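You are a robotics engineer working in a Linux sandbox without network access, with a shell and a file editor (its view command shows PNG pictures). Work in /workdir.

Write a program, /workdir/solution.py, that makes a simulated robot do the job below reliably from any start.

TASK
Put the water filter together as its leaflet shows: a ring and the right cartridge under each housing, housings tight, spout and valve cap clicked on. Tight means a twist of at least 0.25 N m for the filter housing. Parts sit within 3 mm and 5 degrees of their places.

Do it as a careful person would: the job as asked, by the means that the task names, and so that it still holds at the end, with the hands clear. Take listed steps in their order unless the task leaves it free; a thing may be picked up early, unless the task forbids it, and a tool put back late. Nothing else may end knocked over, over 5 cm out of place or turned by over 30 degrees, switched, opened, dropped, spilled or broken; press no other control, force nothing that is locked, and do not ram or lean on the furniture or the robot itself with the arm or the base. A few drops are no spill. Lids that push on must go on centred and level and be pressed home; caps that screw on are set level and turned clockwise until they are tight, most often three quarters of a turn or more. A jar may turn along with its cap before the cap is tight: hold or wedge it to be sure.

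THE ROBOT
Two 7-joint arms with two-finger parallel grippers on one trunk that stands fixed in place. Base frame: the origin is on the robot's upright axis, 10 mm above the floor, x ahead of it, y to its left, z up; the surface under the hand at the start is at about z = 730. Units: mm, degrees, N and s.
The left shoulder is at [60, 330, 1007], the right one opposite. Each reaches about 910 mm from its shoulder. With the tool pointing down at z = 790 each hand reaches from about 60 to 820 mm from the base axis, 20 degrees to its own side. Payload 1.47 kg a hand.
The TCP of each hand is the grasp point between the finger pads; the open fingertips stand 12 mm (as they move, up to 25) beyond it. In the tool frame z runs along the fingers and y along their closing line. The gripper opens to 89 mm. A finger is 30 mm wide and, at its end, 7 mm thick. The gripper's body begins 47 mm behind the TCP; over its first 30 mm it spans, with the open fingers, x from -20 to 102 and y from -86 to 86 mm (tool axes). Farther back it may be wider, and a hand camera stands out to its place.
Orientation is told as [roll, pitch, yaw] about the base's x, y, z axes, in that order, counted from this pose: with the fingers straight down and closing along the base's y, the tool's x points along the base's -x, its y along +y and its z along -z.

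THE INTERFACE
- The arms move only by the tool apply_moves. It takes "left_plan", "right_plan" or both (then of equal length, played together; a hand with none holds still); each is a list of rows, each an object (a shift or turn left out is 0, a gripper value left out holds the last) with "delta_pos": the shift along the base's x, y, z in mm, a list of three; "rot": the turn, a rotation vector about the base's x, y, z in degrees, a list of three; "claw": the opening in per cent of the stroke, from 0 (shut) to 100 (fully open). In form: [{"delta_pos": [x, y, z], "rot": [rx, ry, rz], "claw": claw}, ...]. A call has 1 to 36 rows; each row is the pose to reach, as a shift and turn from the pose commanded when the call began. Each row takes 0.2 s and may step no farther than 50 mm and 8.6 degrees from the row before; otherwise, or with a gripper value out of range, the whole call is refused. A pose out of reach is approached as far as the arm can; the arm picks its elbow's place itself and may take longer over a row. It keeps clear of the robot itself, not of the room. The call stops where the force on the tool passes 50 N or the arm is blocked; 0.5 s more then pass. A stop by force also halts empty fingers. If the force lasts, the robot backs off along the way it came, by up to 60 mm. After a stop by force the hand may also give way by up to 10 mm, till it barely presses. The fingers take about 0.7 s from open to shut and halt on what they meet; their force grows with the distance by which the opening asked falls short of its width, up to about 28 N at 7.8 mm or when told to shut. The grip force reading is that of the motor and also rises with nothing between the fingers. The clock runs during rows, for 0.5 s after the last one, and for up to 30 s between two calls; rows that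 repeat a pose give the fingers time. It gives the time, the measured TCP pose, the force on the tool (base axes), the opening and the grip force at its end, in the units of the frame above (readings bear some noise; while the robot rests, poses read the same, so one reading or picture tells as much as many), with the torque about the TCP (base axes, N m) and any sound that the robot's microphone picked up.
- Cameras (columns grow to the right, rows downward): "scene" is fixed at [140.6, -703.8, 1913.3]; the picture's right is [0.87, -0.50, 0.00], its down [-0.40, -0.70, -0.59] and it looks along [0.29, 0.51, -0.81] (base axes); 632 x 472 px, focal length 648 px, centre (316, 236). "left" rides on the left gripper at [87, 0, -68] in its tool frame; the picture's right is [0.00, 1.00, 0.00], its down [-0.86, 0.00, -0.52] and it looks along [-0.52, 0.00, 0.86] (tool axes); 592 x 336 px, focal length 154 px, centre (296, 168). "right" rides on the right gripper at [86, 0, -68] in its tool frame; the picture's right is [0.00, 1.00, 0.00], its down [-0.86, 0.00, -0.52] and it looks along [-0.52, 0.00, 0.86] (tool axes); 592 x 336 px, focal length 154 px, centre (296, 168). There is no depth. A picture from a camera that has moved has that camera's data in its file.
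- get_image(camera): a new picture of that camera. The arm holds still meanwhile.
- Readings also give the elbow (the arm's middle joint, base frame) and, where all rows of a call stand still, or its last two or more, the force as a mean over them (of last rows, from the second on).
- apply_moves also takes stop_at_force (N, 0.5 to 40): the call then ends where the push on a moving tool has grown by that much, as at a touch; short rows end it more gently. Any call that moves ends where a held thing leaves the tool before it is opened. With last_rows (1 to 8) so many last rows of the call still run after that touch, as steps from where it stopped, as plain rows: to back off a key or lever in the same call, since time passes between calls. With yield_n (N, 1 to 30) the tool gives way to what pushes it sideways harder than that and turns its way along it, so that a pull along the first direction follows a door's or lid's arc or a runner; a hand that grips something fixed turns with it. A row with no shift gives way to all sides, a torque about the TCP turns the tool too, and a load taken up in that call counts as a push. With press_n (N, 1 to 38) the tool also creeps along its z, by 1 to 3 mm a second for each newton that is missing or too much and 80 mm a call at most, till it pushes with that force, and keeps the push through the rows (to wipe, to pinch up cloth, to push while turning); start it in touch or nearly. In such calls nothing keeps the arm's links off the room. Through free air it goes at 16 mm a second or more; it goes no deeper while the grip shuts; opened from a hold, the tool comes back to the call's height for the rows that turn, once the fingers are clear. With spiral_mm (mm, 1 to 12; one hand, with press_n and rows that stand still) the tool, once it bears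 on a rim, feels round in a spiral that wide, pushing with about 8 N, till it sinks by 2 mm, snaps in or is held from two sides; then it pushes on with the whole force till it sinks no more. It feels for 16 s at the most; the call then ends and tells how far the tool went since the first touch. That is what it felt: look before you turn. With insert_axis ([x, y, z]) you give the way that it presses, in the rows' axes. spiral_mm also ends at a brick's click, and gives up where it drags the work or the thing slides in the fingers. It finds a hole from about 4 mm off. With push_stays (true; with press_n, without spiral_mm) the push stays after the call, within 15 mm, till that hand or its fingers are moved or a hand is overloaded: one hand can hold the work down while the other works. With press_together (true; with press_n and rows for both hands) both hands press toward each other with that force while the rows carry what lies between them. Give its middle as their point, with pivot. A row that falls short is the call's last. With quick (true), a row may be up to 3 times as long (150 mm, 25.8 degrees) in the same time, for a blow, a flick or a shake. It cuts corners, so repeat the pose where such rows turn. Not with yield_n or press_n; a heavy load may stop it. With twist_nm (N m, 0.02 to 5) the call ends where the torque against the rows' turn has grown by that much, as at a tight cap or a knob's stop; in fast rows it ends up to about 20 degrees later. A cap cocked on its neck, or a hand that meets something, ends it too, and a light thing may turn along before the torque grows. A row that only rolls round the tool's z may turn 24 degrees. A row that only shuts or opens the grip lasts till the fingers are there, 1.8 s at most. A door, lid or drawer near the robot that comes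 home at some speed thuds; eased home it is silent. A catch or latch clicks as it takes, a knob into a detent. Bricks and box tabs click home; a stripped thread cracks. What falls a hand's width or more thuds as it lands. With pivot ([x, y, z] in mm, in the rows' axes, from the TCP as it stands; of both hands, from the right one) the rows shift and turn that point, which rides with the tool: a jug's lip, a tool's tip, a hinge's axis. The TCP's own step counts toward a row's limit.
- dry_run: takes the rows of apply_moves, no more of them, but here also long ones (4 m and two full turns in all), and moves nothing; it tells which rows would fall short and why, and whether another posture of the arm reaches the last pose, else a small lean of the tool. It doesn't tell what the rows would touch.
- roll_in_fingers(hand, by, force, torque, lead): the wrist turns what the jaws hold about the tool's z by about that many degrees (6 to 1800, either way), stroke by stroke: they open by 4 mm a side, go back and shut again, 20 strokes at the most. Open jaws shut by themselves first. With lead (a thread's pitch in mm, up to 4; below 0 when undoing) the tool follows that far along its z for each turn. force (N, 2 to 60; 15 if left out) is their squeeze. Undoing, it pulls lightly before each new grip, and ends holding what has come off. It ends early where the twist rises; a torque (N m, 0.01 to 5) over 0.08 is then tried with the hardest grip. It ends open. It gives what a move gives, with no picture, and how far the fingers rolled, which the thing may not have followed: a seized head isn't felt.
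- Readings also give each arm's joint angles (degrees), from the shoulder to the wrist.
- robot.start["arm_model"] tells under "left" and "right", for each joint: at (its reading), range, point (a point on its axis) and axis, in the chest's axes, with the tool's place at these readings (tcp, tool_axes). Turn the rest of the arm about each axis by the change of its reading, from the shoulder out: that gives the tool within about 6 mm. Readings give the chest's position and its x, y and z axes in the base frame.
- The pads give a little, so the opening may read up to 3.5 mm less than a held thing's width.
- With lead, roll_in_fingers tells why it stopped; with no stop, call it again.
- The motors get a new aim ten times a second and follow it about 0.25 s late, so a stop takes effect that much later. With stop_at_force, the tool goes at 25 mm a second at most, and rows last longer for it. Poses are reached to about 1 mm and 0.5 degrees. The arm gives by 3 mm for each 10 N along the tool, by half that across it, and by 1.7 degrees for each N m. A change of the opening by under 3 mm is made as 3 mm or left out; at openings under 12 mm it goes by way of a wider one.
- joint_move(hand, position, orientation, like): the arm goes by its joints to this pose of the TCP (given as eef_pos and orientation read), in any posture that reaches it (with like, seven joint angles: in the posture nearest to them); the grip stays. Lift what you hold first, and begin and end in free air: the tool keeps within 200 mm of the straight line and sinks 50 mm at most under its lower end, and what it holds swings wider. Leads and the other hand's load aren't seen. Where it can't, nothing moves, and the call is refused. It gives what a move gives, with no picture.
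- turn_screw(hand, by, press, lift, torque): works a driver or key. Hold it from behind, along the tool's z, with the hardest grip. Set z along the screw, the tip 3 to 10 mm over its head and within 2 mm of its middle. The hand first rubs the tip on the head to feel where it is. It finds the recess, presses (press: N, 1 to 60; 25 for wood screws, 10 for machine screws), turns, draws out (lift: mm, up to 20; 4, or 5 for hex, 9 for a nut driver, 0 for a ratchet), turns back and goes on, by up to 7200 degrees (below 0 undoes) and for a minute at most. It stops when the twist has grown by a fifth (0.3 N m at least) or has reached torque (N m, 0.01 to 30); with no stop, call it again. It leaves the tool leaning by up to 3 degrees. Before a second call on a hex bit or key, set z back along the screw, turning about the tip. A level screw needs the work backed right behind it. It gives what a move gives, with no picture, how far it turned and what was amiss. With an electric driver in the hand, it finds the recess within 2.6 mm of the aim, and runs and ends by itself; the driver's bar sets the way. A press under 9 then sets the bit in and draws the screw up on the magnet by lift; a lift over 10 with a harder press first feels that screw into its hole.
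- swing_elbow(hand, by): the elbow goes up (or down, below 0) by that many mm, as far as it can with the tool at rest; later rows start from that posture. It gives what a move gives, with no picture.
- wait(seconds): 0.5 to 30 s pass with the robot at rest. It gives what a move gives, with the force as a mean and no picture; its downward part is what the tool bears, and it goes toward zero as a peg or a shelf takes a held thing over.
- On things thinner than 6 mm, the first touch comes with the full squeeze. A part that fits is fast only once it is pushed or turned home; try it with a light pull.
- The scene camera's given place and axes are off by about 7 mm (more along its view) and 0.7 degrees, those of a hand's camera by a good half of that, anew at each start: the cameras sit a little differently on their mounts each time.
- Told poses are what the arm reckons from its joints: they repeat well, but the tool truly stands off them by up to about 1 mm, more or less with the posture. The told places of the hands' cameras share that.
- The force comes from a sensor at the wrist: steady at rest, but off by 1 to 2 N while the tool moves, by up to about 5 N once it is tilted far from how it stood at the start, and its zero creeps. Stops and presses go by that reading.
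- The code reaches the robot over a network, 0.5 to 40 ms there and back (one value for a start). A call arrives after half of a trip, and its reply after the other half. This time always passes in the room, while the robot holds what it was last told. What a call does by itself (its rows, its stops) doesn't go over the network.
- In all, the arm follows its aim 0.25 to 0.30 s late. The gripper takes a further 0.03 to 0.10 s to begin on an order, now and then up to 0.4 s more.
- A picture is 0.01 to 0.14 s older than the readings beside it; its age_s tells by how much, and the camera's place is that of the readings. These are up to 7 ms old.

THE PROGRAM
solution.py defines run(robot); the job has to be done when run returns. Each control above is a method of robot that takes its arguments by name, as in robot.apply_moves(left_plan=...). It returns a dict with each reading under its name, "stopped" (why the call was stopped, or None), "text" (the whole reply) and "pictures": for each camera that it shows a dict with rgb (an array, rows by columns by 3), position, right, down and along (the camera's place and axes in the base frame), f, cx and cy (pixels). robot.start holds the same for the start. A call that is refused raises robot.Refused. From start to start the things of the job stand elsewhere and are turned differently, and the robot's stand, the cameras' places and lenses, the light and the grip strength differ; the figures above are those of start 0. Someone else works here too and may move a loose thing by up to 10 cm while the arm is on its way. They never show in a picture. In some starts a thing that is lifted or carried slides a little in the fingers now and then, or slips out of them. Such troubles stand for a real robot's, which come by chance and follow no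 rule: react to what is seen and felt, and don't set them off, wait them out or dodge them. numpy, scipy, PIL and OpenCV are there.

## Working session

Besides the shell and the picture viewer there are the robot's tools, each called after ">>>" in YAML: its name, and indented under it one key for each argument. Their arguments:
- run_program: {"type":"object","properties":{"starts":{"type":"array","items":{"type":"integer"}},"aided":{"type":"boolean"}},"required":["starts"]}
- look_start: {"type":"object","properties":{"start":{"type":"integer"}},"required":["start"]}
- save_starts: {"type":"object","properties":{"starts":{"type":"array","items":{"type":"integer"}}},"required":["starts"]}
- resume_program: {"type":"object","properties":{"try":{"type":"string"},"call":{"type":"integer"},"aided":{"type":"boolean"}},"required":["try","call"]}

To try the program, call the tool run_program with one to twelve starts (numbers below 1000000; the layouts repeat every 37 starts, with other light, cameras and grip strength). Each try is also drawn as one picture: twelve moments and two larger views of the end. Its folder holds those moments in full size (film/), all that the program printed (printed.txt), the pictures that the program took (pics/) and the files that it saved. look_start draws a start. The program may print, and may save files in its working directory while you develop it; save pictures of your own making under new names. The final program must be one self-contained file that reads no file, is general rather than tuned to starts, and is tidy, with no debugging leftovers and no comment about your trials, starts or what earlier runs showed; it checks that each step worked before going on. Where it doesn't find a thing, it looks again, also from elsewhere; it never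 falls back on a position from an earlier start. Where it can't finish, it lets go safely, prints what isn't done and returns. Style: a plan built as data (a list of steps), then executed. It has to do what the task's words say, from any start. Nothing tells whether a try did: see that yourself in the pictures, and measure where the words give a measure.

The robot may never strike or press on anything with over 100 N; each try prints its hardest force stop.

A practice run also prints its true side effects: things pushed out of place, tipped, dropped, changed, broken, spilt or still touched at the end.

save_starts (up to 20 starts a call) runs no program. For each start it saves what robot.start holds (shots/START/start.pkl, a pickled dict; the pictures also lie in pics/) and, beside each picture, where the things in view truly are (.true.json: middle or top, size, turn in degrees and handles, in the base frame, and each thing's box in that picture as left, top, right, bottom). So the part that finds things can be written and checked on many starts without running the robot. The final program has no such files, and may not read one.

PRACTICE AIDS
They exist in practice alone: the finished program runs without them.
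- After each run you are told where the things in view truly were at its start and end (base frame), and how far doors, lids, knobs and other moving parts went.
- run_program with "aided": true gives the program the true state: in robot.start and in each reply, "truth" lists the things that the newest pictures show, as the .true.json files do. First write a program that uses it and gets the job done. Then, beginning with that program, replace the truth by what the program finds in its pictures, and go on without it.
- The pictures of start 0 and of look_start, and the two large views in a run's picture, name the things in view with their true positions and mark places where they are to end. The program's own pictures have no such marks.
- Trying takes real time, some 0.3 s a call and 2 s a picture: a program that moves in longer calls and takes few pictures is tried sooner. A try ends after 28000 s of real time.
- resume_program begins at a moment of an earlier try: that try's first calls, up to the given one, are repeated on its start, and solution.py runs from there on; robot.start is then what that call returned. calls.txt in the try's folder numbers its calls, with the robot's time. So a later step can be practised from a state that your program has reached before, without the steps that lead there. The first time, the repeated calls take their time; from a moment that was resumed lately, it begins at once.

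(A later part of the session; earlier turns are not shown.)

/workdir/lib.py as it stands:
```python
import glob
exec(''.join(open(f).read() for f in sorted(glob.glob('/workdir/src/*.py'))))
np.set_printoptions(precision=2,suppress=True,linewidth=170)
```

```bash
cd /workdir && cat src/70_job.py; cat dev/log.py dev/wrap.py; cat ed.py lg.sh
```

```text
# ---------------------------------------------------------------- the job

# Heights over the bench of a part's foot: where it meets its seat, where it comes to rest, and when fastened.
Depths = namedtuple("Depths", "entry rest home")
DEPTHS = {RING: Depths(50, 50, 32), HOUSING: Depths(124, 42, 36), CAP: Depths(46, 36.5, 35.5),
          SPOUT: Depths(50, 34, 33), **dict.fromkeys((COTTON, CARBON, CERAMIC), Depths(56, 32, 32))}

Step = namedtuple("Step", "title kind place fastening")
PLAN = [
    Step("ring on collar 1", RING, COLLARS[0], None),
    Step("ring on collar 2", RING, COLLARS[1], None),
    Step("ring on collar 3", RING, COLLARS[2], None),
    Step("cotton cartridge on spigot 1", COTTON, COLLARS[0], None),
    Step("carbon cartridge on spigot 2", CARBON, COLLARS[1], None),
    Step("ceramic cartridge on spigot 3", CERAMIC, COLLARS[2], None),
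    Step("housing 1 screwed tight", HOUSING, COLLARS[0], "screw"),
    Step("housing 2 screwed tight", HOUSING, COLLARS[1], "screw"),
    Step("housing 3 screwed tight", HOUSING, COLLARS[2], "screw"),
    Step("valve cap clicked on", CAP, VALVE, "click"),
    Step("spout clicked on", SPOUT, SOCKET, "click"),
]
ATTEMPTS = 10
TIGHT = 0.42


class Job:
    def __init__(self, robot):
        self.link, self.bench = Link(robot), Bench()
        self.arms = [Arm(self.link, "left"), Arm(self.link, "right")]
        self.arm = None                 # the arm that is away from its parking place
        self.part = self.held = None    # the part in its fingers, and that part's frame in the tool's
        self.placed = {}                # step: the part that is on its seat

    # ---- getting about

    def use(self, arm):
        if self.arm is not arm:
            self.park()
        self.arm, arm.parked = arm, False

    def park(self):
        if self.arm:
            self.travel(self.arm.park_pose(), FULL_GAP)
            self.arm.untangle()
            self.arm.parked, self.arm = True, None

    def travel(self, goal, gap=None):
        arm, path = self.arm, [self.arm.pose.at_height(max(self.arm.pose.at[2], goal.at[2]))]
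        if self.bench.clutter is not None:
            load = self.part and (self.part.kind, self.held)
            path = path_to(self.bench, arm, goal, max(gap or 0, arm.gap), self.part, load)
        arm.move(*path, goal, gap=gap)

    # ---- looking

    def overview(self, ahead):
        """Views of the whole bench from high up."""
        views = []
        for arm in sorted(self.arms, key=lambda arm: arm is not self.arm):
            self.use(arm)
            for pose in (Pose(np.array([470 + ahead, 130 * arm.side, 1040]), -10 * arm.side, LOOK_DOWN),
                         Pose(np.array([520 + ahead, 400 * arm.side, 1040]), 0, LOOK_DOWN), arm.park_pose()):
                self.travel(pose, FULL_GAP)
                views.append(arm.picture())
        return views

    def survey(self, ahead):
        """Find the base and the boards, calibrate both cameras on them, and find the parts."""
        bench, close = self.bench, []
        views = self.overview(ahead)
        bench.find_slabs(views)
        for arm in reversed(self.arms):
            self.use(arm)
            away = bench.base.out(BASE.middle) - arm.shoulder
            at = arm.shoulder + toward(bearing(away)) * min(np.hypot(*away[:2]) - 40, 540)
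            for turn, lean in ((-90, 0), (-30, -15), (30, 15), (90, 0)):
                self.travel(arm.eased(Pose(at, bearing(away) + turn, lean).at_height(bench.top + 205)))
                close.append(arm.picture())
        (bench.base, *bench.boards), error = calibrate(
            self.arms, views + close, [(BASE, bench.base)] + [(BOARD, board) for board in bench.boards])
        if error > 0.6:
            raise Trouble("the pictures do not agree on the base and the boards")
        bench.top = bench.base.at[2]
        bench.orient_slabs(views + close)
        bench.take_stock(views)

    def look_again(self, ahead):
        """Find everything anew, in case it has been moved."""
        bench, views = self.bench, self.overview(ahead)
        bench.follow_slabs(views)
        bench.take_stock(views)

    def look_at(self, point, turn):
        """A view of a point from close above, with the camera on that side if the arm allows."""
        arm, site, options = self.arm, Site(self.bench, point), []
        inward = toward(bearing(arm.shoulder - point))
        for off, lean, back, rise in product(range(-90, 91, 30), (0, 20), (0, 50, 100), (85, 130, 190)):
            pose = Pose(point + rise * UP + back * inward, turn + off, lean)
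            if arm.slack(pose) > 8:
                options.append((abs(off) + lean + back + rise, pose))
        for _, pose in sorted(options, key=lambda option: option[0]):
            if site.passes(pose, FULL_GAP, None):
                self.travel(pose, FULL_GAP)
                return arm.picture()
        raise Trouble("there is no place to look from")

    def look_round(self, point):
        heading = bearing(point - self.arm.shoulder)
        first = 50 if wrap(self.arm.pose.turn - heading) > 0 else -50
        return [self.look_at(point, heading + turn) for turn in (first, -first)]

    def find_again(self, part):
        """Look for a part round where it was last known; it is forgotten if it is not there."""
        bench, kind = self.bench, part.kind
        height = max(bench.top + 45, part.frame.out(kind.surface)[:, 2].max() - 40)
        views = self.look_round(np.array([*part.middle[:2], height]))
        bench.follow_boards(views)
        spots = bench.spots[flat_distance(bench.spots, part.middle) < 150]
        for frame in bench.sightings(kind, views, spots, 3, part):
            part.frame, part.views = bench.settle(kind, frame, views), views
            return
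        bench.parts.remove(part)
        raise Trouble(f"the {kind.name} is not where it was")

    def still_there(self, part, view):
        """Whether a close view shows a part where it is believed to be; if so it sharpens that belief."""
        kind, shift = part.kind, min(4, part.kind.radius / 4)
        self.bench.follow_boards([view])
        frame, score = climb(kind, [part.frame], [view], [shift, shift, 0, 0, 0, 4])
        if score < kind.least_score or flat_distance(frame.out(kind.middle), part.middle) > 5:
            return False
        part.frame = self.bench.settle(kind, part.frame, part.views + [view, view])
        return True

    # ---- carrying

    def seat(self, step, height):
        return self.bench.base.carrying(Frame.upright((*step.place, height)))

    def pick(self, part, carry):
        arm, kind, before = carry.arm, part.kind, part.frame
        rise = headroom(kind, part.frame, carry.pick) * UP
        self.use(arm)
        self.travel(carry.pick.shifted(rise), kind.opening + 25 * kind.thin)
        if not self.still_there(part, arm.picture()):
            self.find_again(part)
            raise Trouble(f"the {kind.name} has moved")
        hold = UP * np.clip(before.into(carry.pick.at)[2], 0, kind.height)
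        grip = carry.pick.shifted(part.frame.out(hold) - before.out(hold))
        arm.move(grip.shifted(rise - 14 * UP), gap=kind.opening)
        if arm.feel_to(grip, 3.0 if kind is RING else 4.0, 1.5 if kind is RING else 5.0):
            if arm.pose.at[2] > grip.at[2] + 3.5:
                arm.move(grip.shifted(rise))
                self.find_again(part)
                raise Trouble(f"the fingers met something over the {kind.name}")
            arm.move(arm.pose.shifted(0.5 * UP))
        arm.set_gap(0)
        if not self.in_fingers(kind):
            arm.set_gap(kind.opening)
            arm.move(grip.shifted(rise))
            self.find_again(part)
            raise Trouble(f"the fingers missed the {kind.name}")
        held = part.frame.seen_from(arm.frame)
        across = np.sign(held.at[1]) * (RING.radius - arm.gap / 2) if kind is RING else 0.0
        self.part, self.held = part, held.shifted([0, across - held.at[1], 0])
        arm.move(arm.pose.shifted(28 * UP), step=10.0)

    def in_fingers(self, kind):
        return 1.5 < self.arm.gap < 12 if kind is RING else abs(self.arm.gap - kind.width) < 5

    def sight_load(self, view):
        """Find how the held part now sits in the fingers."""
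        kind = self.part.kind
        if not self.in_fingers(kind):
            raise Trouble(f"the {kind.name} has slipped out")
        believed = view.tool.carrying(self.held)
        closing = view.tool.axes[:, 1]
        across = unit(np.cross(closing, believed.axis))
        grip = Frame(view.tool.at, np.column_stack([across, closing, np.cross(across, closing)]))
        if kind is SPOUT:
            frame, _ = climb(kind, [believed], [view], [1.5, 0.3, 1.5, 0, 1.5, 2], grip)
        else:
            spread = [3, 1, 3, 6, 6, 6] if kind is RING else [3, 0.05, 4, 0.05, 4, 0.05]
            frame, _ = refine(kind.shapes, believed, [view], grip, spread, (8, 5, 3, 2))
        moved = np.linalg.norm(frame.out(kind.core) - believed.out(kind.core), axis=1).max()
        if kind.thin or moved > 2.8:
            self.held = frame.seen_from(view.tool)

    def release(self):
        arm, part = self.arm, self.part
        part.frame, part.views = arm.frame.carrying(self.held), []
        self.part = self.held = None
        arm.set_gap(14 if part.kind is RING else arm.gap + 9)
        arm.move(arm.pose.shifted(headroom(part.kind, part.frame, arm.pose) * UP), step=15.0)

    def set_down(self, carry):
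        """Put the held part on a clearing and see how it has come to rest."""
        part = self.part
        self.travel(carry.place.shifted(35 * UP))
        self.sight_load(self.arm.picture())
        place = holding(self.held, carry.goal, carry.place.turn)
        self.arm.move(place.shifted(9 * UP))
        self.arm.feel_to(place.shifted(-6 * UP), 3.0, 2.0)
        self.release()
        self.find_again(part)

    def foot_height(self):
        return self.arm.frame.out(self.held.at)[2] - self.bench.top

    def insert(self, step, turn):
        """Lower the held part onto its seat, feeling for the way in where it meets a rim."""
        arm, kind, depths = self.arm, step.kind, DEPTHS[step.kind]

        def at(height):
            return holding(self.held, self.seat(step, height), turn)

        self.travel(at(depths.entry + 20))
        view = arm.picture()
        self.sight_load(view)
        self.bench.follow_base([view])
        arm.move(at(depths.entry + 12))
        arm.move(at(depths.entry + 6))
        if kind is RING:
            arm.feel_to(at(depths.rest - 5), 3.0, 1.5)
            return
        for _ in range(6):
            left = self.foot_height() - depths.rest
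            arm.feel_to(arm.pose.shifted(-(left + 1) * UP), 4.0, 5.0 if left > 30 else 3.0)
            if self.foot_height() < depths.rest + 3:
                arm.relax()
                return
            if self.foot_height() > depths.rest + left - 1.5:
                arm.play([{}] * 2, press_n=8, spiral_mm=6, insert_axis=[0, 0, -1])
                arm.relax()
        raise Trouble(f"the {kind.name} does not go onto its seat")

    def bring(self, step):
        """Carry a part one stage toward its seat."""
        bench, depths = self.bench, DEPTHS[step.kind]
        goal, options = self.seat(step, depths.rest), []
        for part in sorted(bench.loose(step.kind), key=lambda part: part.frame.tilt):
            if part.frame.tilt < 45 or not options:
                carry = next_carry(bench, self.arms, part, goal, depths.entry - depths.rest + 20)
                options += [(carry, part)] if carry else []
        if not options:
            raise Lost(f"no {step.kind.name} can be taken")
        carry, part = max(options, key=lambda option: option[0].ease)
        self.pick(part, carry)
        if carry.goal is not goal:
            self.set_down(carry)
            return
        self.link.heard = ""
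        self.insert(step, carry.place.turn)
        if step.fastening == "click":
            self.push_home(5 if step.kind is CAP else 16)
        self.release()
        if step.kind is RING:
            self.check_ring(step, part)
        part.frame, part.seated = self.seat(step, depths.home), True
        self.placed[step] = part

    def check_ring(self, step, part):
        home = self.seat(step, DEPTHS[RING].home)
        part.views = self.look_round(home.at)
        self.bench.follow_base(part.views)
        frame, score = climb(RING, [home, home.shifted(8 * UP), home.shifted(15 * UP)], part.views, [3] * 3 + [6] * 3)
        part.frame, _ = refine(RING.shapes, frame, part.views, frame, [5] * 3 + [15] * 3)
        off = self.seat(step, DEPTHS[RING].home).into(part.frame.at)
        if score < 0.25 or np.linalg.norm(off) > 30:
            self.find_again(part)
        if score < 0.25 or abs(off[2]) > 3 or np.hypot(*off[:2]) > 4 or part.frame.tilt > 7:
            raise Trouble("the ring has not dropped round its collar")

    # ---- fastening

    def push_home(self, travel):
        """Push straight down, a little at a time, till the click is heard."""
        arm, start = self.arm, self.arm.pose
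        for _ in range(30):
            if "snap" in self.link.heard or start.at[2] - arm.pose.at[2] > travel or arm.bear_down(41):
                break
        arm.relax()

    def approach(self, part, poses, gap):
        """Bring a hand over the easiest of some poses at a seated part; gives that pose."""
        site = Site(self.bench, part.middle, part)
        marks = [(site.ease(arm, pose, gap, 30.0), arm, pose) for arm in self.arms for pose in poses]
        marks = [mark for mark in marks if mark[0] is not None]
        if not marks:
            raise Trouble(f"neither hand reaches the {part.kind.name}")
        _, arm, pose = max(marks, key=lambda mark: mark[0])
        self.use(arm)
        self.travel(arm.eased(pose.shifted(headroom(part.kind, part.frame, pose) * UP)), max(gap, 40))
        before = part.frame.at
        self.bench.follow_base([arm.picture()])
        return pose.shifted(part.frame.at - before)

    def screw(self, step, part):
        at = part.frame.out(HOUSING.holds[0] * UP) + 4 * UP
        pose = self.approach(part, [Pose(at, turn, 0.0) for turn in range(0, 360, 15)], HOUSING.opening)
        arm = self.arm
        arm.move(pose.shifted(40 * UP), gap=HOUSING.opening)
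        if arm.feel_to(pose, 5.0):
            raise Trouble("the fingers met the housing's top")
        for _ in range(2):
            reply = self.link.call("roll_in_fingers", hand=arm.name, by=900, force=40, torque=TIGHT, lead=3)
            tight = "rose to the torque" in reply["text"]
            if tight:
                break
        arm.move(arm.pose.at_height(at[2] + 55), step=15.0)
        if not tight:
            raise Trouble("the housing does not come tight")

    def click(self, step, part):
        if "snap" in self.link.heard:
            return
        if part.kind is CAP:
            top = part.frame.out(CAP.height * UP)
            poses = [Pose(np.zeros(3), turn, lean) for turn in range(0, 360, 15) for lean in (0, 12, 24)]
            poses = [p.shifted(top + 3 * UP - p.frame.out([-13.0 * (p.lean > 0), 0, tip_length(0)])) for p in poses]
            pose = self.approach(part, poses, 0)
            self.arm.move(pose.shifted(4 * UP), gap=0)
            self.arm.feel_to(pose.shifted(-8 * UP), 4.0, 2.0)
            self.push_home(6)
            self.arm.move(pose.shifted(30 * UP))
        if "snap" not in self.link.heard:
            part.seated, part.views = False, []
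            del self.placed[step]
            raise Trouble(f"the {part.kind.name} has not clicked")

    # ---- running the plan

    def recover(self):
        """Put down whatever is still held and get the hand up."""
        arm, part = self.arm, self.part
        if arm is None:
            return
        arm.play([{"delta_pos": [0, 0, rise]} for rise in (10, 20, 30, 40)])
        if part and not self.in_fingers(part.kind):
            part.frame = arm.frame.carrying(self.held).shifted(-40 * UP)
            self.part = self.held = None
            self.bench.parts.remove(part)
        elif part:
            self.put_aside()

    def put_aside(self):
        bench, kind = self.bench, self.part.kind
        clearings = bench.clearings[bench.room(bench.clearings + 20 * UP, self.part) > 45]
        for spot in clearings[np.argsort(flat_distance(clearings, self.arm.pose.at))]:
            goal = Frame.upright(spot, self.arm.frame.carrying(self.held).yaw)
            place = best_place(Site(bench, spot, self.part), self.arm, kind, self.held, goal, 35)
            if place and place[0] > 5:
                self.set_down(Carry(place[0], self.arm, None, place[1], goal))
                return
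        raise Trouble(f"there is no room to put the {kind.name} down")

    def do(self, step):
        """Work at a step till it is done; tells whether it is."""
        bench, upset = self.bench, False
        for attempt in range(ATTEMPTS):
            try:
                if upset:
                    self.recover()
                ahead = (0, 60, -40)[attempt % 3]
                if bench.clutter is None:
                    self.survey(ahead)
                elif isinstance(upset, Lost) or sum(p.kind is step.kind for p in bench.parts) < step.kind.count:
                    self.look_again(ahead)
                upset = False
                if step not in self.placed:
                    self.bring(step)
                if step in self.placed:
                    if step.fastening:
                        getattr(self, step.fastening)(step, self.placed[step])
                    return True
            except Trouble as trouble:
                print(f"{step.title}: {trouble}")
                upset = trouble
        return False

    def begin(self):
        for arm in self.arms:
            pose = arm.pose
            arm.move(Pose(np.array([min(pose.at[0], 450), pose.at[1], 1080]), pose.turn, pose.lean))
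            arm.untangle()

    def finish(self):
        if self.part:
            self.recover()
        self.park()


def run(robot):
    job, steps = Job(robot), list(PLAN)
    try:
        job.begin()
        while steps and job.do(steps[0]):
            print("done:", steps.pop(0).title)
        job.finish()
    except Trouble as trouble:
        print("stopped:", trouble)
    if steps:
        print("not done:", "; ".join(step.title for step in steps))

# ---- development logging
import pickle, time
class Spy:
    def __init__(s, robot):
        s.r=robot; s.start=robot.start; s.Refused=robot.Refused; s.meta=[]; s.n=0; s.f=open('log.txt','w'); s.truth={}; s.last=dict(robot.start)
    def __getattr__(s, name):
        def f(**kw):
            s.n+=1
            try: r=getattr(s.r,name)(**kw)
            except s.Refused as e:
                s.f.write('%d %s REFUSED %s\n'%(s.n,name,e)); raise
            s.last.update(r)
            h=kw.get('hand') or kw.get('camera') or ('left' if 'left_plan' in kw else 'right')
            if name=='get_image':
                s.meta.append(dict(n=s.n,cam=h,tag=TAG[0],truth=r.get('truth'),read={k:v for k,v in s.last.items() if k.startswith(('left','right'))},pic={k:v for k,v in r['pictures'][h].items() if k!='rgb'}))
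                pickle.dump((dict((k,v) for k,v in s.start.items() if k!='pictures'),s.meta),open('meta.pkl','wb'))
                s.f.write('%d pic %s #%d\n'%(s.n,h,len(s.meta)-1))
                if r.get('truth'): s.truth=r['truth']
            elif name=='dry_run': s.f.write('%d dry %s\n'%(s.n,r['text'][:400]))
            else:
                o={k:v for k,v in kw.items() if 'plan' not in k and k not in('hand','position','orientation','like')}
                ex=[l[:150] for l in r['text'].split('\n') if not l.startswith(('left_','right_','chest','time_s')) and 'joints allow' not in l]
                s.f.write('%d t%.0f %s %s %d %s -> %s %s F%s Tz%s g%s/%s q%s %s\n'%(s.n,r['time_s'],name[:5],h[0],len(kw.get(h+'_plan',[])),o or '',r[h+'_eef_pos'],r[h+'_orientation'],r[h+'_force'],r[h+'_wrist_torque'][2],r[h+'_finger_gap'],r[h+'_grasp_force'],[round(q) for q in r[h+'_joint angles']],ex or ''))
            s.f.flush()
            return r
        return f
TAG=['']
NAMES={RING:'sealing ring',COTTON:'cotton cartridge',CARBON:'carbon cartridge',CERAMIC:'ceramic cartridge',HOUSING:'filter housing',CAP:'valve cap',SPOUT:'swan-neck spout'}
np.set_printoptions(precision=1,suppress=True,linewidth=200)
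SPY=[None]; JOB=[None]
def L(*a): SPY[0].f.write('## '+' '.join(map(str,a))+'\n'); SPY[0].f.flush()
_print=print
def print(*a): L('PRINT',*a); (_print(*a) if a[0]!='done:' else None)
def terr(k,f):
    T=[t for t in SPY[0].truth if t['name']==NAMES[k]]
    if not T: return ''
    c=f.out(k.middle+[36*(k is SPOUT),0,0]); t=min(T,key=lambda t:np.linalg.norm(c-t['centre']))
    return 'ERR %s tilt %.1f/%s'%(c-t['centre'],f.tilt,t['tilt'])
def hook(cls,name,post=None,pre=None):
    o=getattr(cls,name)
    def f(s,*a):
        old=TAG[0]; TAG[0]=name; L('>',name,pre(s,*a) if pre else '')
        try: r=o(s,*a)
        finally: TAG[0]=old
        if post: L('<',name,post(s,r,*a))
        return r
    setattr(cls,name,f)
def dump(b):
    pickle.dump(dict(top=b.top,base=tuple(b.base),boards=[tuple(x) for x in b.boards],parts=[(NAMES[p.kind],tuple(p.frame),p.seated) for p in b.parts],spots=b.spots,clutter=b.clutter,clearings=b.clearings,mounts={a.name:a.mount for a in JOB[0].arms}),open('bench%d.pkl'%SPY[0].n,'wb'))
    return [(p.kind.name[:4],p.middle.round().tolist(),round(p.frame.tilt)) for p in b.parts if not p.seated]
hook(Bench,'take_stock',lambda s,r,v:dump(s))
hook(Job,'begin',pre=lambda s:JOB.__setitem__(0,s))
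hook(Job,'pick',lambda s,r,p,c:(s.held.at,s.held.axis*57.3),lambda s,p,c:'%s %s ease %.1f %s lean %.0f/%.0f roll %.0f/%.0f goal %s'%(p.kind.name,p.middle,c.ease,c.arm.name,c.pick.lean,c.place.lean,c.arm.posture(c.pick).roll,c.arm.posture(c.place).roll,c.goal.at))
hook(Job,'still_there',lambda s,r,p,v:(r,'%.2f'%score_of(p.kind,p.frame,[v]),terr(p.kind,p.frame)))
def sl_pre(s,v):
    SPY[0].meta[-1]['held']=(NAMES[s.part.kind],tuple(s.held)); return terr(s.part.kind,v.tool.carrying(s.held))
hook(Job,'sight_load',lambda s,r,v:(s.held.at,s.held.axis*57.3,'%.2f'%score_of(s.part.kind,v.tool.carrying(s.held),[v]),terr(s.part.kind,v.tool.carrying(s.held))),sl_pre)
hook(Bench,'follow_base',lambda s,r,v:(s.base.out([34,0,28]),'%.1f'%s.base.yaw,'share %.2f'%refine([BASE],s.base,v,s.base,[.01]*6,(2,))[1],[(t['centre'],t['yaw']) for t in SPY[0].truth if 'base' in t['name']]))
hook(Job,'check_ring',lambda s,r,st,p:(s.seat(st,32).into(p.frame.at),terr(RING,p.frame)))
hook(Job,'find_again',lambda s,r,p:(p.middle,'%.2f'%score_of(p.kind,p.frame,p.views),terr(p.kind,p.frame)))
hook(Job,'insert',lambda s,r,*a:'foot %.1f'%s.foot_height())
for n in('overview','survey','screw','click','recover','set_down','push_home'): hook(Job,n)
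_run=run
def run(robot):
    SPY[0]=Spy(robot)
    if ONLY is not None: PLAN[:]=[PLAN[i] for i in ONLY]
    if not PLAN:
        j=Job(SPY[0]); j.begin(); j.survey(0); return
    _run(SPY[0])
def sub(f,a,b,end=None):
    p='/workdir/src/'+f+'.py' if '/' not in f else '/workdir/'+f; s=open(p).read()
    assert s.count(a)==1,(f,a,s.count(a))
    i=s.index(a); j=s.index(end,i+len(a)) if end else i+len(a)
    open(p,'w').write(s[:i]+b+s[j:])
#!/bin/bash
# lg.sh run pattern nth after
f=/workdir/runs/$1/log.txt; n=$(grep -n "$2" $f | sed -n "${3:-1}p" | cut -d: -f1); sed -n "$((n-${5:-0})),$((n+${4:-14}))p" $f | grep -v '^## > \(still\|follow\)' | sed "s/'//g; s/stop_at_force/sf/; s/, /,/g" | sed "${Q:-s/ q\\[[^]]*\\]//}; s/stopped in row/STOP/; s/the force on the tool changed.*/force/; s/array//g; s/apply //" | cut -c1-${W:-230}
```

View /workdir/start0/pics/000_scene.png

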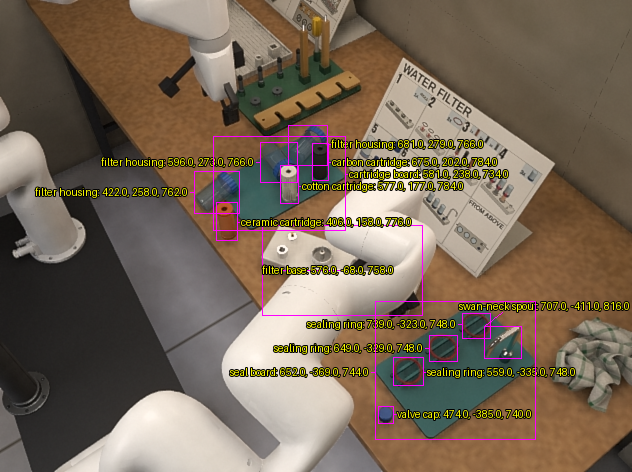

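```bash
cd /workdir && ls runs && cat t_plan.py draw.py mont.py && ls runs/011_start0 runs/011_start0/pics | head -30; ls dev
```

```text
003_start6
004_start21
005_start21
006_start21
007_start21
008_start21
009_start0
009_start27
009_start29
009_start30
009_start35
009_start4
009_start8
009_start9
010_start21
010_start4
011_start0
011_start10
011_start17
011_start27
011_start29
011_start32
011_start35
011_start8
from lib import *; from data import *
import time,sys
exec(open('dev/wrap.py').read().split('\n')[0]); KIND={v:k for k,v in NAMES.items()}
def load_bench(d,n=0):
    B=pickle.load(open(sorted(glob.glob(f'runs/{d}/bench*.pkl'),key=lambda f:int(f.split('bench')[1][:-4]))[n],'rb')); start,_=pickle.load(open(f'runs/{d}/meta.pkl','rb'))
    j=Job(FakeRobot(start)); b=j.bench
    b.top,b.base,b.boards,b.spots,b.clutter,b.clearings=B['top'],Frame(*B['base']),[Frame(*x) for x in B['boards']],B['spots'],B['clutter'],B['clearings']
    for n,f,s in B['parts']: b.parts.append(Part(KIND[n],Frame(*f),[])); b.parts[-1].seated=s
    for a in j.arms: a.mount=B['mounts'][a.name]
    return j
def simulate(j):
    b=j.bench; out=[]
    for step in PLAN:
        dp=DEPTHS[step.kind]; goal=j.seat(step,dp.rest)
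        for k in range(4):
            options=[]
            for part in sorted(b.loose(step.kind),key=lambda p:p.frame.tilt):
                if part.frame.tilt<45 or not options:
                    c=next_carry(b,j.arms,part,goal,dp.entry-dp.rest+20); options+=[(c,part)] if c else []
            if not options: out.append(step.kind.name[:3]+' FAIL'); break
            c,part=max(options,key=lambda o:o[0].ease)
            out.append('%s %s%.0f%s %.0f'%(step.kind.name[:3],c.arm.name[0].upper(),c.pick.lean,'' if c.goal is goal else '>%.0f%s'%(c.place.lean,'rest' if c.goal.tilt<1 else 'LIE'),c.ease)+(' psi%.0f h%.0f'%(wrap(part.frame.yaw-c.pick.turn),part.frame.into(c.pick.at)[2]) if step.kind is SPOUT else ''))
            part.frame=c.goal
            if c.goal is goal: part.frame=j.seat(step,dp.home); part.seated=True; break
    return out
if __name__=='__main__':
    for d in sys.argv[1:]:
        d=d.split('/')[-1]; t=time.time(); j=load_bench(d); o=simulate(j); print(d[4:],len(j.bench.parts),'%.0fs'%(time.time()-t),'|'.join(o),flush=True)
def setup(d,n=0):
    j=load_bench(d,n); start,M,arms,mk=views_of(d,globals())
    for a in j.arms: arms[a.name].mount=a.mount
    return j,j.bench,start,M,mk
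def true_base(T,top=None):
    t=[t for t in T if 'base' in t['name']][0]; f=Frame.upright(t['centre'],t['yaw']); return Frame(f.out([-34,0,-28]),f.axes)
import cv2,numpy as np
def overlay(v,items,centre=None,half=50,sc=5):
    im=cv2.resize(np.clip(v.rgb,0,255).astype(np.uint8)[...,::-1],None,fx=sc,fy=sc,interpolation=cv2.INTER_CUBIC)
    for shapes,f in items:
        for sh in shapes:
            p,n,c=(a[0] for a in sh.outline(f.into(v.camera().at)[None]))
            for q in v.project(f.out(p[c])): cv2.circle(im,tuple(int(x) for x in np.clip((q+.5)*sc,-1e4,1e4)),1,(0,255,255),-1)
    if centre is None: return im
    u,w=((v.project(centre)+.5)*sc).astype(int); h=half*sc
    im=cv2.copyMakeBorder(im,h,h,h,h,0); u=np.clip(u,0,im.shape[1]-2*h); w=np.clip(w,0,im.shape[0]-2*h)
    return im[w:w+2*h,u:u+2*h]
import sys,pickle,cv2,numpy as np
def load(f):
    return pickle.load(open(f,'rb'))['rgb'][...,::-1] if f.endswith('pkl') else cv2.imread(f)
def mont(ims,cols,sc,out='v/a.png',crop=None):
    if crop: ims=[i[crop[1]:crop[3],crop[0]:crop[2]] for i in ims]
    ims=[cv2.resize(np.ascontiguousarray(i),None,fx=sc,fy=sc,interpolation=cv2.INTER_CUBIC) for i in ims]
    h=max(i.shape[0] for i in ims); w=max(i.shape[1] for i in ims); rows=-(-len(ims)//cols)
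    W=np.zeros((h*rows,w*cols,3),np.uint8)
    for k,i in enumerate(ims): W[h*(k//cols):h*(k//cols)+i.shape[0],w*(k%cols):w*(k%cols)+i.shape[1]]=i
    cv2.imwrite(out,W)
if __name__=='__main__':
    a=sys.argv[1:]; crop=None
    if a[2].count(',')==3: crop=list(map(int,a.pop(2).split(',')))
    mont([load(f) for f in a[2:]],int(a[0]),float(a[1]),crop=crop)
runs/011_start0:
bench211.pkl
bench358.pkl
bench36.pkl
bench373.pkl
bench388.pkl
bench403.pkl
bench418.pkl
bench433.pkl
bench448.pkl
bench463.pkl
calls.txt
film
film.png
log.txt
meta.pkl
pics
printed.txt
solution.py

runs/011_start0/pics:
000_left.json
000_left.png
000_right.json
000_right.png
000_scene.json
000_scene.png
008_left.json
008_left.png
010_left.json
c1.py
e1.py
e2.py
e3.py
e4.py
log.py
wrap.py
xlib.py
```

```bash
cd /workdir && cat lib.py data.py; for s in 8 27 0; do echo "=== $s"; W=200 ./lg.sh 011_start$s '> pick spout' 1 42; done
```

```text
import glob
exec(''.join(open(f).read() for f in sorted(glob.glob('/workdir/src/*.py'))))
np.set_printoptions(precision=2,suppress=True,linewidth=170)
import pickle,cv2,glob,numpy as np
def load_run(d):
    start,meta=pickle.load(open(f'runs/{d}/meta.pkl','rb'))
    fs=sorted(f for f in glob.glob(f'runs/{d}/pics/*.png') if '/000_' not in f)
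    fs.sort(key=lambda f:int(f.split('/')[-1].split('_')[0]))
    fs=fs[len(fs)-len(meta):]
    for m,f in zip(meta,fs):
        assert m['cam'] in f
        m['pic']['rgb']=cv2.imread(f)[...,::-1].copy(); m['file']=f
    if not meta[-1]['read']:
        import re; last={}; by={m['n']:m for m in meta}
        for l in open(f'runs/{d}/log.txt'):
            q=re.search(r' ([lr]) \d+ .*-> (\[.*?\]) (\[.*?\]) F.* g([\d.]+)/',l)
            if q: h={'l':'left','r':'right'}[q[1]]; last.update({h+'_eef_pos':eval(q[2]),h+'_orientation':eval(q[3]),h+'_finger_gap':float(q[4])})
            if int(l.split()[0]) in by: by[int(l.split()[0])]['read']=dict(last)
    return start,meta
class FakeRobot:
    def __init__(s,start): s.start=start
def views_of(d,G,tags=None):
    start,M=load_run(d); link=G['Link'](FakeRobot(start)); arms={n:G['Arm'](link,n) for n in('left','right')}
    def mk(m):
        link.last={**link.last,**m['read']}; v=G['View'](arms[m['cam']],m['pic']); v.tag=m['tag']; v.truth=m['truth']; v.raw=m['pic']['rgb']; return v
    return start,M,arms,mk
=== 8
## > pick spout [ 717.3 -407.7  829.3] ease 15.7 right lean 0/-1 roll 9/-56 goal [456.9 -44.9 777.3]
234 t610 r 21  -> [715.9,-408.3,948.0] [0.0,0.2,-177.3] F[0.4,-0.1,0.1] Tz0.02 g49.1/0.1 
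235 pic right #43
## < still_there (True,0.70,ERR [1.5 0.3 0.1] tilt 0.6/1)
236 t611 r 2  -> [719.9,-400.8,934.7] [0.0,0.1,-177.3] F[0.3,-0.2,0.1] Tz0.01 g24.6/0.1 
237 t614 r 15 {sf: 4.0} -> [719.2,-402.5,867.4] [0.0,0.0,-177.8] F[0.2,-0.2,0.0] Tz0.02 g24.6/0.1 
238 t615 r 1  -> [719.2,-402.1,867.4] [0.0,0.0,-177.8] F[0.1,-0.1,0.3] Tz0.02 g10.1/28.1 
239 t617 r 5  -> [719.4,-402.1,895.1] [0.0,0.0,-177.8] F[0.2,-0.3,-0.6] Tz0.01 g10.1/27.5 
## < pick (([  0.6,  0. ,116.1]),([ -0.2,  0.5,-57.3]))
## > insert 
240 t621 r 17  -> [456.1,-44.4,929.3] [0.0,-0.2,159.0] F[0.2,-0.1,-0.5] Tz0.02 g10.1/27.6 
241 pic right #44
## > sight_load ERR [ 0.4 -1.3 -0.9] tilt 0.5/0
## < sight_load (([  7.4,  1.7,118.3]),([ -0.4,  0.6,-57.3]),0.17,ERR [ 6.2 -4.3 -3.1] tilt 0.6/0)
## < follow_base (([592.1,-68.7,771.3]),158.5,share 0.80,[([592.0,-68.0,772.0],159.0)])
242 t622 r 2  -> [451.8,-40.3,923.5] [0.0,-0.7,158.5] F[0.2,-0.3,-0.3] Tz0.03 g10.1/27.9 
243 t623 r 2  -> [451.8,-39.0,917.6] [0.0,-0.1,158.5] F[0.1,-0.2,-0.3] Tz0.02 g10.1/28.4 
244 t624 r 9 {sf: 4.0} -> [452.0,-38.6,911.1] [0.0,-0.1,158.5] F[0.0,-0.5,0.7] Tz0.02 g10.1/28.1 ["STOP 4 (right hand): force
245 t625 r 7 {sf: 4.0} -> [451.7,-38.9,911.1] [0.1,-0.1,158.5] F[0.0,-0.6,0.7] Tz0.02 g10.1/28.1 ["STOP 3 (right hand): force
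246 t637 r 2 {press_n: 8,spiral_mm: 6,insert_axis: [0,0,-1]} -> [454.3,-44.4,894.0] [-1.3,-0.4,158.4] F[0.6,-0.1,0.4] Tz0.01 g10.1/27.5 [the right tool went since the first touch: [2.0,-5.9,-16.9],STO
247 t638 r 1 {sf: 4.0} -> [454.8,-43.7,895.2] [-0.4,-0.4,158.4] F[1.2,1.7,-0.1] Tz0.02 g10.1/28.5 
## < insert foot 33.6
## > push_home 
248 t638 r 2  -> [455.2,-43.2,894.1] [-0.2,-0.6,158.3] F[1.1,0.4,3.1] Tz0.01 g10.1/27.9 
249 t639 r 2  -> [456.0,-43.5,892.9] [-0.1,-0.5,158.3] F[2.1,0.6,5.7] Tz0.03 g10.1/27.4 
250 t640 r 2  -> [457.0,-43.4,892.0] [0.0,-0.5,158.2] F[2.3,-0.4,7.4] Tz0.03 g10.1/28.0 
251 t641 r 2  -> [457.8,-43.1,891.8] [0.0,-0.4,158.2] F[0.2,-2.4,14.1] Tz0.04 g10.1/27.6 
252 t642 r 2  -> [457.8,-43.0,891.7] [0.0,-0.2,158.2] F[-0.2,-2.6,17.5] Tz0.02 g10.1/27.7 
253 t643 r 2  -> [457.7,-42.7,891.5] [0.1,-0.1,158.2] F[-2.1,-4.0,23.4] Tz0.01 g10.1/28.0 
254 t644 r 2  -> [457.9,-43.7,890.6] [-0.1,-0.1,158.2] F[-2.3,-3.7,25.3] Tz-0.01 g10.1/27.5 [heard: snap]
255 t645 r 2  -> [457.7,-43.9,890.6] [-0.2,0.0,158.2] F[5.1,3.0,7.3] Tz0.02 g10.1/28.8 
256 t646 r 2  -> [457.6,-44.1,890.7] [-0.2,0.0,158.2] F[7.0,4.4,1.1] Tz0.02 g10.1/28.1 
257 t647 r 2  -> [457.8,-43.9,890.7] [-0.1,0.0,158.2] F[3.7,2.0,0.8] Tz0.02 g10.1/27.8 
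258 t648 r 2  -> [457.8,-43.9,890.6] [-0.1,-0.1,158.3] F[1.6,2.2,1.7] Tz-0.02 g10.1/27.8 
259 t649 r 2  -> [457.9,-43.8,890.7] [0.0,-0.1,158.3] F[0.4,0.0,0.4] Tz-0.02 g10.1/27.6 
260 t650 r 1  -> [457.9,-43.8,890.6] [0.0,-0.1,158.3] F[0.2,-0.3,0.1] Tz0.02 g18.7/0.0 
261 t652 r 8  -> [457.6,-43.0,970.2] [0.1,-0.2,158.3] F[0.3,-0.1,0.0] Tz0.01 g18.7/0.1 
## > click 
## PRINT done: spout clicked on
262 t656 r 17  -> [369.8,-440.7,1036.8] [-0.1,24.9,179.8] F[0.2,0.0,0.0] Tz0.02 g88.5/0.1 
263 t657 joint r 0  -> [369.8,-439.7,1036.7] [0.0,24.9,179.8] F[0.2,-0.2,0.0] Tz0.03 g88.5/0.0 
=== 27
## > pick spout [ 632.9 -615.4  821.9] ease 15.8 right lean 0/-1 roll -1/77 goal [ 622.8 -365.7  770. ]
337 t894 r 15  -> [631.9,-616.0,941.1] [0.3,-0.4,152.1] F[-0.9,0.2,-0.5] Tz0.0 g49.0/0.0 
338 pic right #63
## < still_there (True,0.52,ERR [ 1.1  2.4 -1.5] tilt 1.3/1)
339 t896 r 2  -> [632.6,-615.9,927.5] [0.0,0.0,152.1] F[-0.9,0.1,-0.1] Tz0.0 g23.5/0.0 
340 t899 r 15 {sf: 4.0} -> [632.0,-614.6,859.6] [0.0,0.0,152.1] F[-1.1,0.4,0.0] Tz-0.01 g23.5/0.1 
341 t900 r 1  -> [632.1,-615.5,859.7] [-0.1,0.0,152.1] F[-1.0,0.3,0.5] Tz0.0 g9.9/28.4 
342 t902 r 5  -> [632.0,-615.9,887.5] [0.0,0.0,152.1] F[-0.9,0.3,-0.6] Tz-0.01 g9.9/28.1 
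## < pick (([  1.1,  0. ,115.7]),([ -0.5,  1.2,-57.3]))
## > insert 
343 t906 r 18  -> [622.7,-365.4,922.1] [0.0,-0.2,-106.1] F[-1.1,0.1,-0.7] Tz-0.01 g9.9/28.1 
344 pic right #64
## > sight_load ERR [ 0.2  0.6 -2. ] tilt 1.2/1
## < sight_load (([  4.1, -1.6,115. ]),([ -1. ,  1.2,-57.3]),0.30,ERR [ 1.6  3.1 -1.6] tilt 1.5/1)
## < follow_base (([ 596.6,-230.3, 764. ]),-91.9,share 0.77,[([597.0,-231.0,765.0],-92.0)])
345 t907 r 2  -> [619.4,-368.4,912.7] [-0.1,-0.9,-105.6] F[-1.1,0.0,-0.9] Tz0.0 g9.9/28.2 
346 t908 r 2  -> [618.8,-368.0,907.4] [0.1,-1.3,-106.2] F[-1.2,0.1,-0.8] Tz0.0 g9.9/27.8 
347 t909 r 9 {sf: 4.0} -> [618.9,-368.0,903.6] [0.1,-1.4,-106.1] F[-1.3,-0.1,-0.1] Tz0.0 g9.9/27.9 ["STOP 4 (right hand): force
348 t910 r 8 {sf: 4.0} -> [619.0,-368.3,903.6] [-0.1,-1.2,-106.2] F[-1.0,0.4,-0.1] Tz0.0 g9.9/27.8 ["STOP 3 (right hand): force
349 t919 r 2 {press_n: 8,spiral_mm: 6,insert_axis: [0,0,-1]} -> [618.9,-363.8,885.3] [0.1,0.0,-106.0] F[-1.0,-0.5,1.1] Tz0.0 g9.9/28.1 [the right tool went since the first touch: [-0.4,4.4,-18.4],STOP
350 t920 r 1 {sf: 4.0} -> [619.0,-363.9,885.2] [0.1,0.1,-106.0] F[-1.1,-0.6,2.1] Tz0.0 g9.9/28.4 
351 t921 r 2  -> [618.8,-363.9,885.3] [0.1,0.1,-106.0] F[-0.8,-0.1,0.5] Tz-0.01 g9.9/28.2 
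## < insert foot 34.4
## > push_home 
352 t922 r 2  -> [619.2,-364.1,885.0] [0.0,0.2,-106.0] F[-1.4,-0.3,3.0] Tz0.0 g9.9/28.1 
353 t923 r 2  -> [619.8,-364.7,884.6] [-0.2,0.4,-106.0] F[-2.5,-0.4,7.0] Tz0.0 g9.9/28.0 
354 t924 r 2  -> [619.8,-364.7,884.5] [-0.1,0.4,-106.1] F[-2.4,-0.8,10.3] Tz0.0 g9.9/27.7 
355 t925 r 2  -> [619.9,-364.8,884.5] [-0.2,0.4,-106.0] F[-4.7,0.7,14.0] Tz0.0 g9.9/28.2 
356 t926 r 2  -> [619.8,-364.8,884.4] [0.0,0.4,-106.1] F[-4.4,0.2,18.1] Tz0.0 g9.9/27.8 
357 t927 r 2  -> [619.9,-364.8,884.4] [0.0,0.4,-106.1] F[-5.8,0.4,21.4] Tz0.0 g9.9/27.6 
358 t928 r 2  -> [619.8,-364.8,884.1] [0.1,0.4,-106.0] F[-6.0,0.8,25.5] Tz0.02 g9.9/28.3 
359 t929 r 2  -> [619.5,-365.2,881.8] [0.2,0.3,-106.1] F[-3.6,-0.2,25.1] Tz0.03 g9.9/27.8 [heard: snap]
360 t930 r 2  -> [619.5,-365.2,881.8] [0.2,0.3,-106.1] F[4.2,-1.1,11.3] Tz0.01 g9.9/27.6 
361 t931 r 2  -> [619.4,-365.2,881.9] [0.1,0.3,-106.1] F[5.2,-0.9,3.7] Tz0.0 g9.9/28.2 
362 t932 r 2  -> [619.4,-365.2,881.9] [0.1,0.3,-106.1] F[4.3,-1.2,0.8] Tz0.01 g9.9/28.5 
363 t933 r 2  -> [619.5,-365.2,881.8] [0.0,0.3,-106.1] F[2.0,-0.1,0.4] Tz0.0 g9.9/28.2 
364 t934 r 2  -> [619.6,-365.2,881.8] [-0.1,0.3,-106.1] F[0.0,-0.4,-0.5] Tz-0.02 g9.9/28.1 
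365 t935 r 1  -> [619.5,-365.0,881.7] [0.0,0.0,-106.0] F[-1.1,0.3,-0.2] Tz0.0 g18.7/0.1 
366 t937 r 8  -> [619.2,-364.6,964.0] [0.0,0.0,-106.0] F[-1.1,0.4,-0.1] Tz0.0 g18.7/0.0 
## > click 
## PRINT done: spout clicked on
=== 0
## > pick spout [ 744.2 -408.8  816.6] ease 14.1 right lean 0/-1 roll 26/-79 goal [474.3  22.4 764.7]
322 t787 r 22  -> [743.6,-408.5,936.0] [0.2,0.4,-160.5] F[-0.3,-0.3,0.4] Tz-0.01 g48.8/0.1 
323 pic right #70
## < still_there (True,0.34,ERR [ 1.4 -1.   0.3] tilt 1.1/1)
324 t788 r 2  -> [743.9,-408.3,922.2] [0.1,-0.3,-160.5] F[-0.2,-0.6,0.1] Tz-0.02 g24.1/0.0 
325 t792 r 15 {sf: 4.0} -> [743.7,-408.5,854.6] [-0.2,0.0,-160.5] F[-0.3,-0.2,0.2] Tz-0.02 g24.1/0.1 
326 t793 r 1  -> [743.9,-408.6,854.7] [0.0,0.0,-160.5] F[0.4,-0.5,0.1] Tz-0.02 g10.0/28.1 
327 t794 r 5  -> [744.5,-409.0,882.1] [-0.3,0.0,-160.5] F[-0.1,-0.1,-0.3] Tz-0.02 g10.0/27.8 
## < pick (([  0.6,  0. ,116. ]),([ -0.3, -1.1,-57.3]))
## > insert 
328 t800 r 25  -> [473.9,22.9,918.4] [0.2,0.0,141.1] F[-0.1,-0.4,2.6] Tz-0.01 g10.0/28.2 
329 pic right #71
## > sight_load ERR [ 8.7  9.  20.9] tilt 1.3/3
## < sight_load (([-16.9,  0.9,113.9]),([ 10.5, -1.2,-56.3]),0.46,ERR [ 5.9  9.3 28.3] tilt 10.6/3)
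## < follow_base (([575.2,-70. ,758.7]),126.3,share 0.97,[([575.0,-70.0,758.0],126.0)])
330 t802 r 4  -> [470.6,31.1,917.7] [-0.6,9.7,141.1] F[-3.4,1.1,16.7] Tz-0.05 g10.4/27.9 
331 t802 r 2  -> [473.3,29.8,917.7] [-0.9,10.6,141.3] F[-4.9,2.1,29.4] Tz-0.04 g10.7/27.8 
## PRINT spout clicked on: the right arm fell short
## > recover 
332 t804 r 4  -> [472.7,21.4,936.6] [0.7,11.0,141.3] F[-0.4,-0.4,-0.4] Tz-0.01 g10.0/27.7 
## > set_down 
333 t806 r 9  -> [437.1,-87.1,880.2] [-0.2,10.5,141.2] F[-0.3,-0.2,-0.2] Tz0.0 g10.0/27.6 
334 pic right #72
## > sight_load ERR [ 8.   7.5 22. ] tilt 1.0/3
## < sight_load (([ -6.8,  1.2,115.2]),([  6.4, -1.3,-56.9]),0.17,ERR [13.   5.5 19.8] tilt 4.2/3)
335 t807 r 2  -> [439.9,-84.6,865.0] [0.1,6.9,140.8] F[-1.4,-3.9,17.8] Tz-0.01 g10.0/27.7 
336 t808 r 2  -> [436.2,-83.6,859.3] [-0.3,6.2,141.2] F[-2.6,-2.6,23.9] Tz0.0 g10.0/27.5 
337 t809 r 11 {sf: 3.0} -> [436.6,-83.5,859.2] [-0.2,6.1,141.2] F[-0.8,-0.7,1.4] Tz-0.01 g10.0/28.0 ["STOP 2 (right hand): force
338 t810 r 1  -> [436.6,-83.5,859.2] [-0.2,6.1,141.2] F[-0.3,-0.3,0.3] Tz-0.01 g18.9/0.1 [heard: thud]
339 t812 r 8  -> [436.5,-83.8,943.4] [-0.2,6.1,141.2] F[-0.4,-0.1,0.1] Tz-0.02 g18.9/0.0 
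## > find_again 
340 t814 r 7  -> [441.8,-86.8,939.9] [0.1,-0.1,162.5] F[-0.2,-0.2,0.3] Tz-0.01 g88.4/0.1 
341 pic right #73
342 t818 r 18  -> [441.6,-86.5,939.4] [-0.1,0.2,-97.4] F[-0.2,-0.2,0.3] Tz-0.02 g88.4/0.0 
343 pic right #74
## PRINT spout clicked on: the spout is not where it was
## > recover 
344 t821 r 4  -> [441.6,-85.8,979.8] [-0.1,0.2,-97.5] F[-0.2,-0.3,0.1] Tz-0.02 g88.4/0.1 
## > overview 
345 t825 r 17  -> [430.0,-130.6,1039.8] [0.1,31.0,-169.8] F[-0.4,-0.2,0.5] Tz-0.01 g88.4/0.1 
346 pic right #75
```

```bash
cd /workdir && cat t_x.py; grep -h "PRINT" runs/011_*/log.txt runs/010_*/log.txt | grep -v done: | sort | uniq -c | sort -rn; grep -n "thud" runs/01*/log.txt | cut -c1-170
```

```text
from t_plan import *; from draw import *; from mont import mont
ims=[]
for d in (0,8,10,17,27,32,35):
    j,b,start,M,mk=setup(f'011_start{d}')
    for m in M:
        if 'held' in m and ('cotton' in m['held'][0] or d==32 and 'ceramic' in m['held'][0] and m['n']<150):
            v=mk(m); k=KIND[m['held'][0]]; ims.append(overlay(v,[(k.shapes,v.tool.carrying(Frame(*m['held'][1])))],None,sc=3)[330:830,700:1080])
mont(ims,4,1)
import json
for s in range(37):
    st=pickle.load(open(f'shots/{s}/start.pkl','rb')); T=[t for f in glob.glob(f'shots/{s}/pics/*.true.json')+glob.glob(f'shots/{s}/*.true.json') for t in (lambda x:x if isinstance(x,list) else x['things'])(json.load(open(f)))]
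    try:
        f=true_base(T); p=f.out((*SOCKET,0)); q=f.out((*VALVE,0)); sp=[t for t in T if 'spout' in t['name']][0]; h=Frame.upright(sp['centre'],sp['yaw']).out([-36,0,0])
        print(s,*[round(min(np.hypot(x[0]-60,x[1]-y) for y in (330,-330))) for x in (p,q,h)],end=' | ')
    except Exception as e: print(s,e,end=' | ')
     43 ## PRINT spout clicked on: no spout can be taken
     12 ## PRINT spout clicked on: the spout has moved
      4 ## PRINT spout clicked on: the fingers met something over the spout
      3 ## PRINT ring on collar 1: the ring has not dropped round its collar
      3 ## PRINT ring on collar 1: the fingers met something over the sealing ring
      2 ## PRINT valve cap clicked on: the valve cap has not clicked
      2 ## PRINT valve cap clicked on: the valve cap has moved
      2 ## PRINT ring on collar 1: the left arm was stopped on its way
      1 ## PRINT valve cap clicked on: the right arm fell short
      1 ## PRINT valve cap clicked on: the fingers met something over the valve cap
      1 ## PRINT valve cap clicked on: no valve cap can be taken
      1 ## PRINT spout clicked on: the spout is not where it was
      1 ## PRINT spout clicked on: the spout has not clicked
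      1 ## PRINT spout clicked on: the right arm fell short
      1 ## PRINT ring on collar 3: the sealing ring has moved
      1 ## PRINT ring on collar 1: the sealing ring has moved
      1 ## PRINT ring on collar 1: the right arm was stopped on its way
      1 ## PRINT ring on collar 1: no sealing ring can be taken
      1 ## PRINT housing 3 screwed tight: the left arm was stopped on its way
      1 ## PRINT housing 3 screwed tight: the housing has moved
      1 ## PRINT housing 2 screwed tight: the right arm was stopped on its way
      1 ## PRINT housing 2 screwed tight: the housing does not go onto its seat
      1 ## PRINT cotton cartridge on spigot 1: the left arm fell short
      1 ## PRINT cotton cartridge on spigot 1: the cotton cartridge has moved
      1 ## PRINT ceramic cartridge on spigot 3: the ceramic cartridge does not go onto its seat
runs/011_start0/log.txt:545:338 t810 apply r 1  -> [436.6, -83.5, 859.2] [-0.2, 6.1, 141.2] F[-0.3, -0.3, 0.3] Tz-0.01 g18.9/0.1 q[28, 4, 7, 132, -9, 42, 81] ['heard: thu
```

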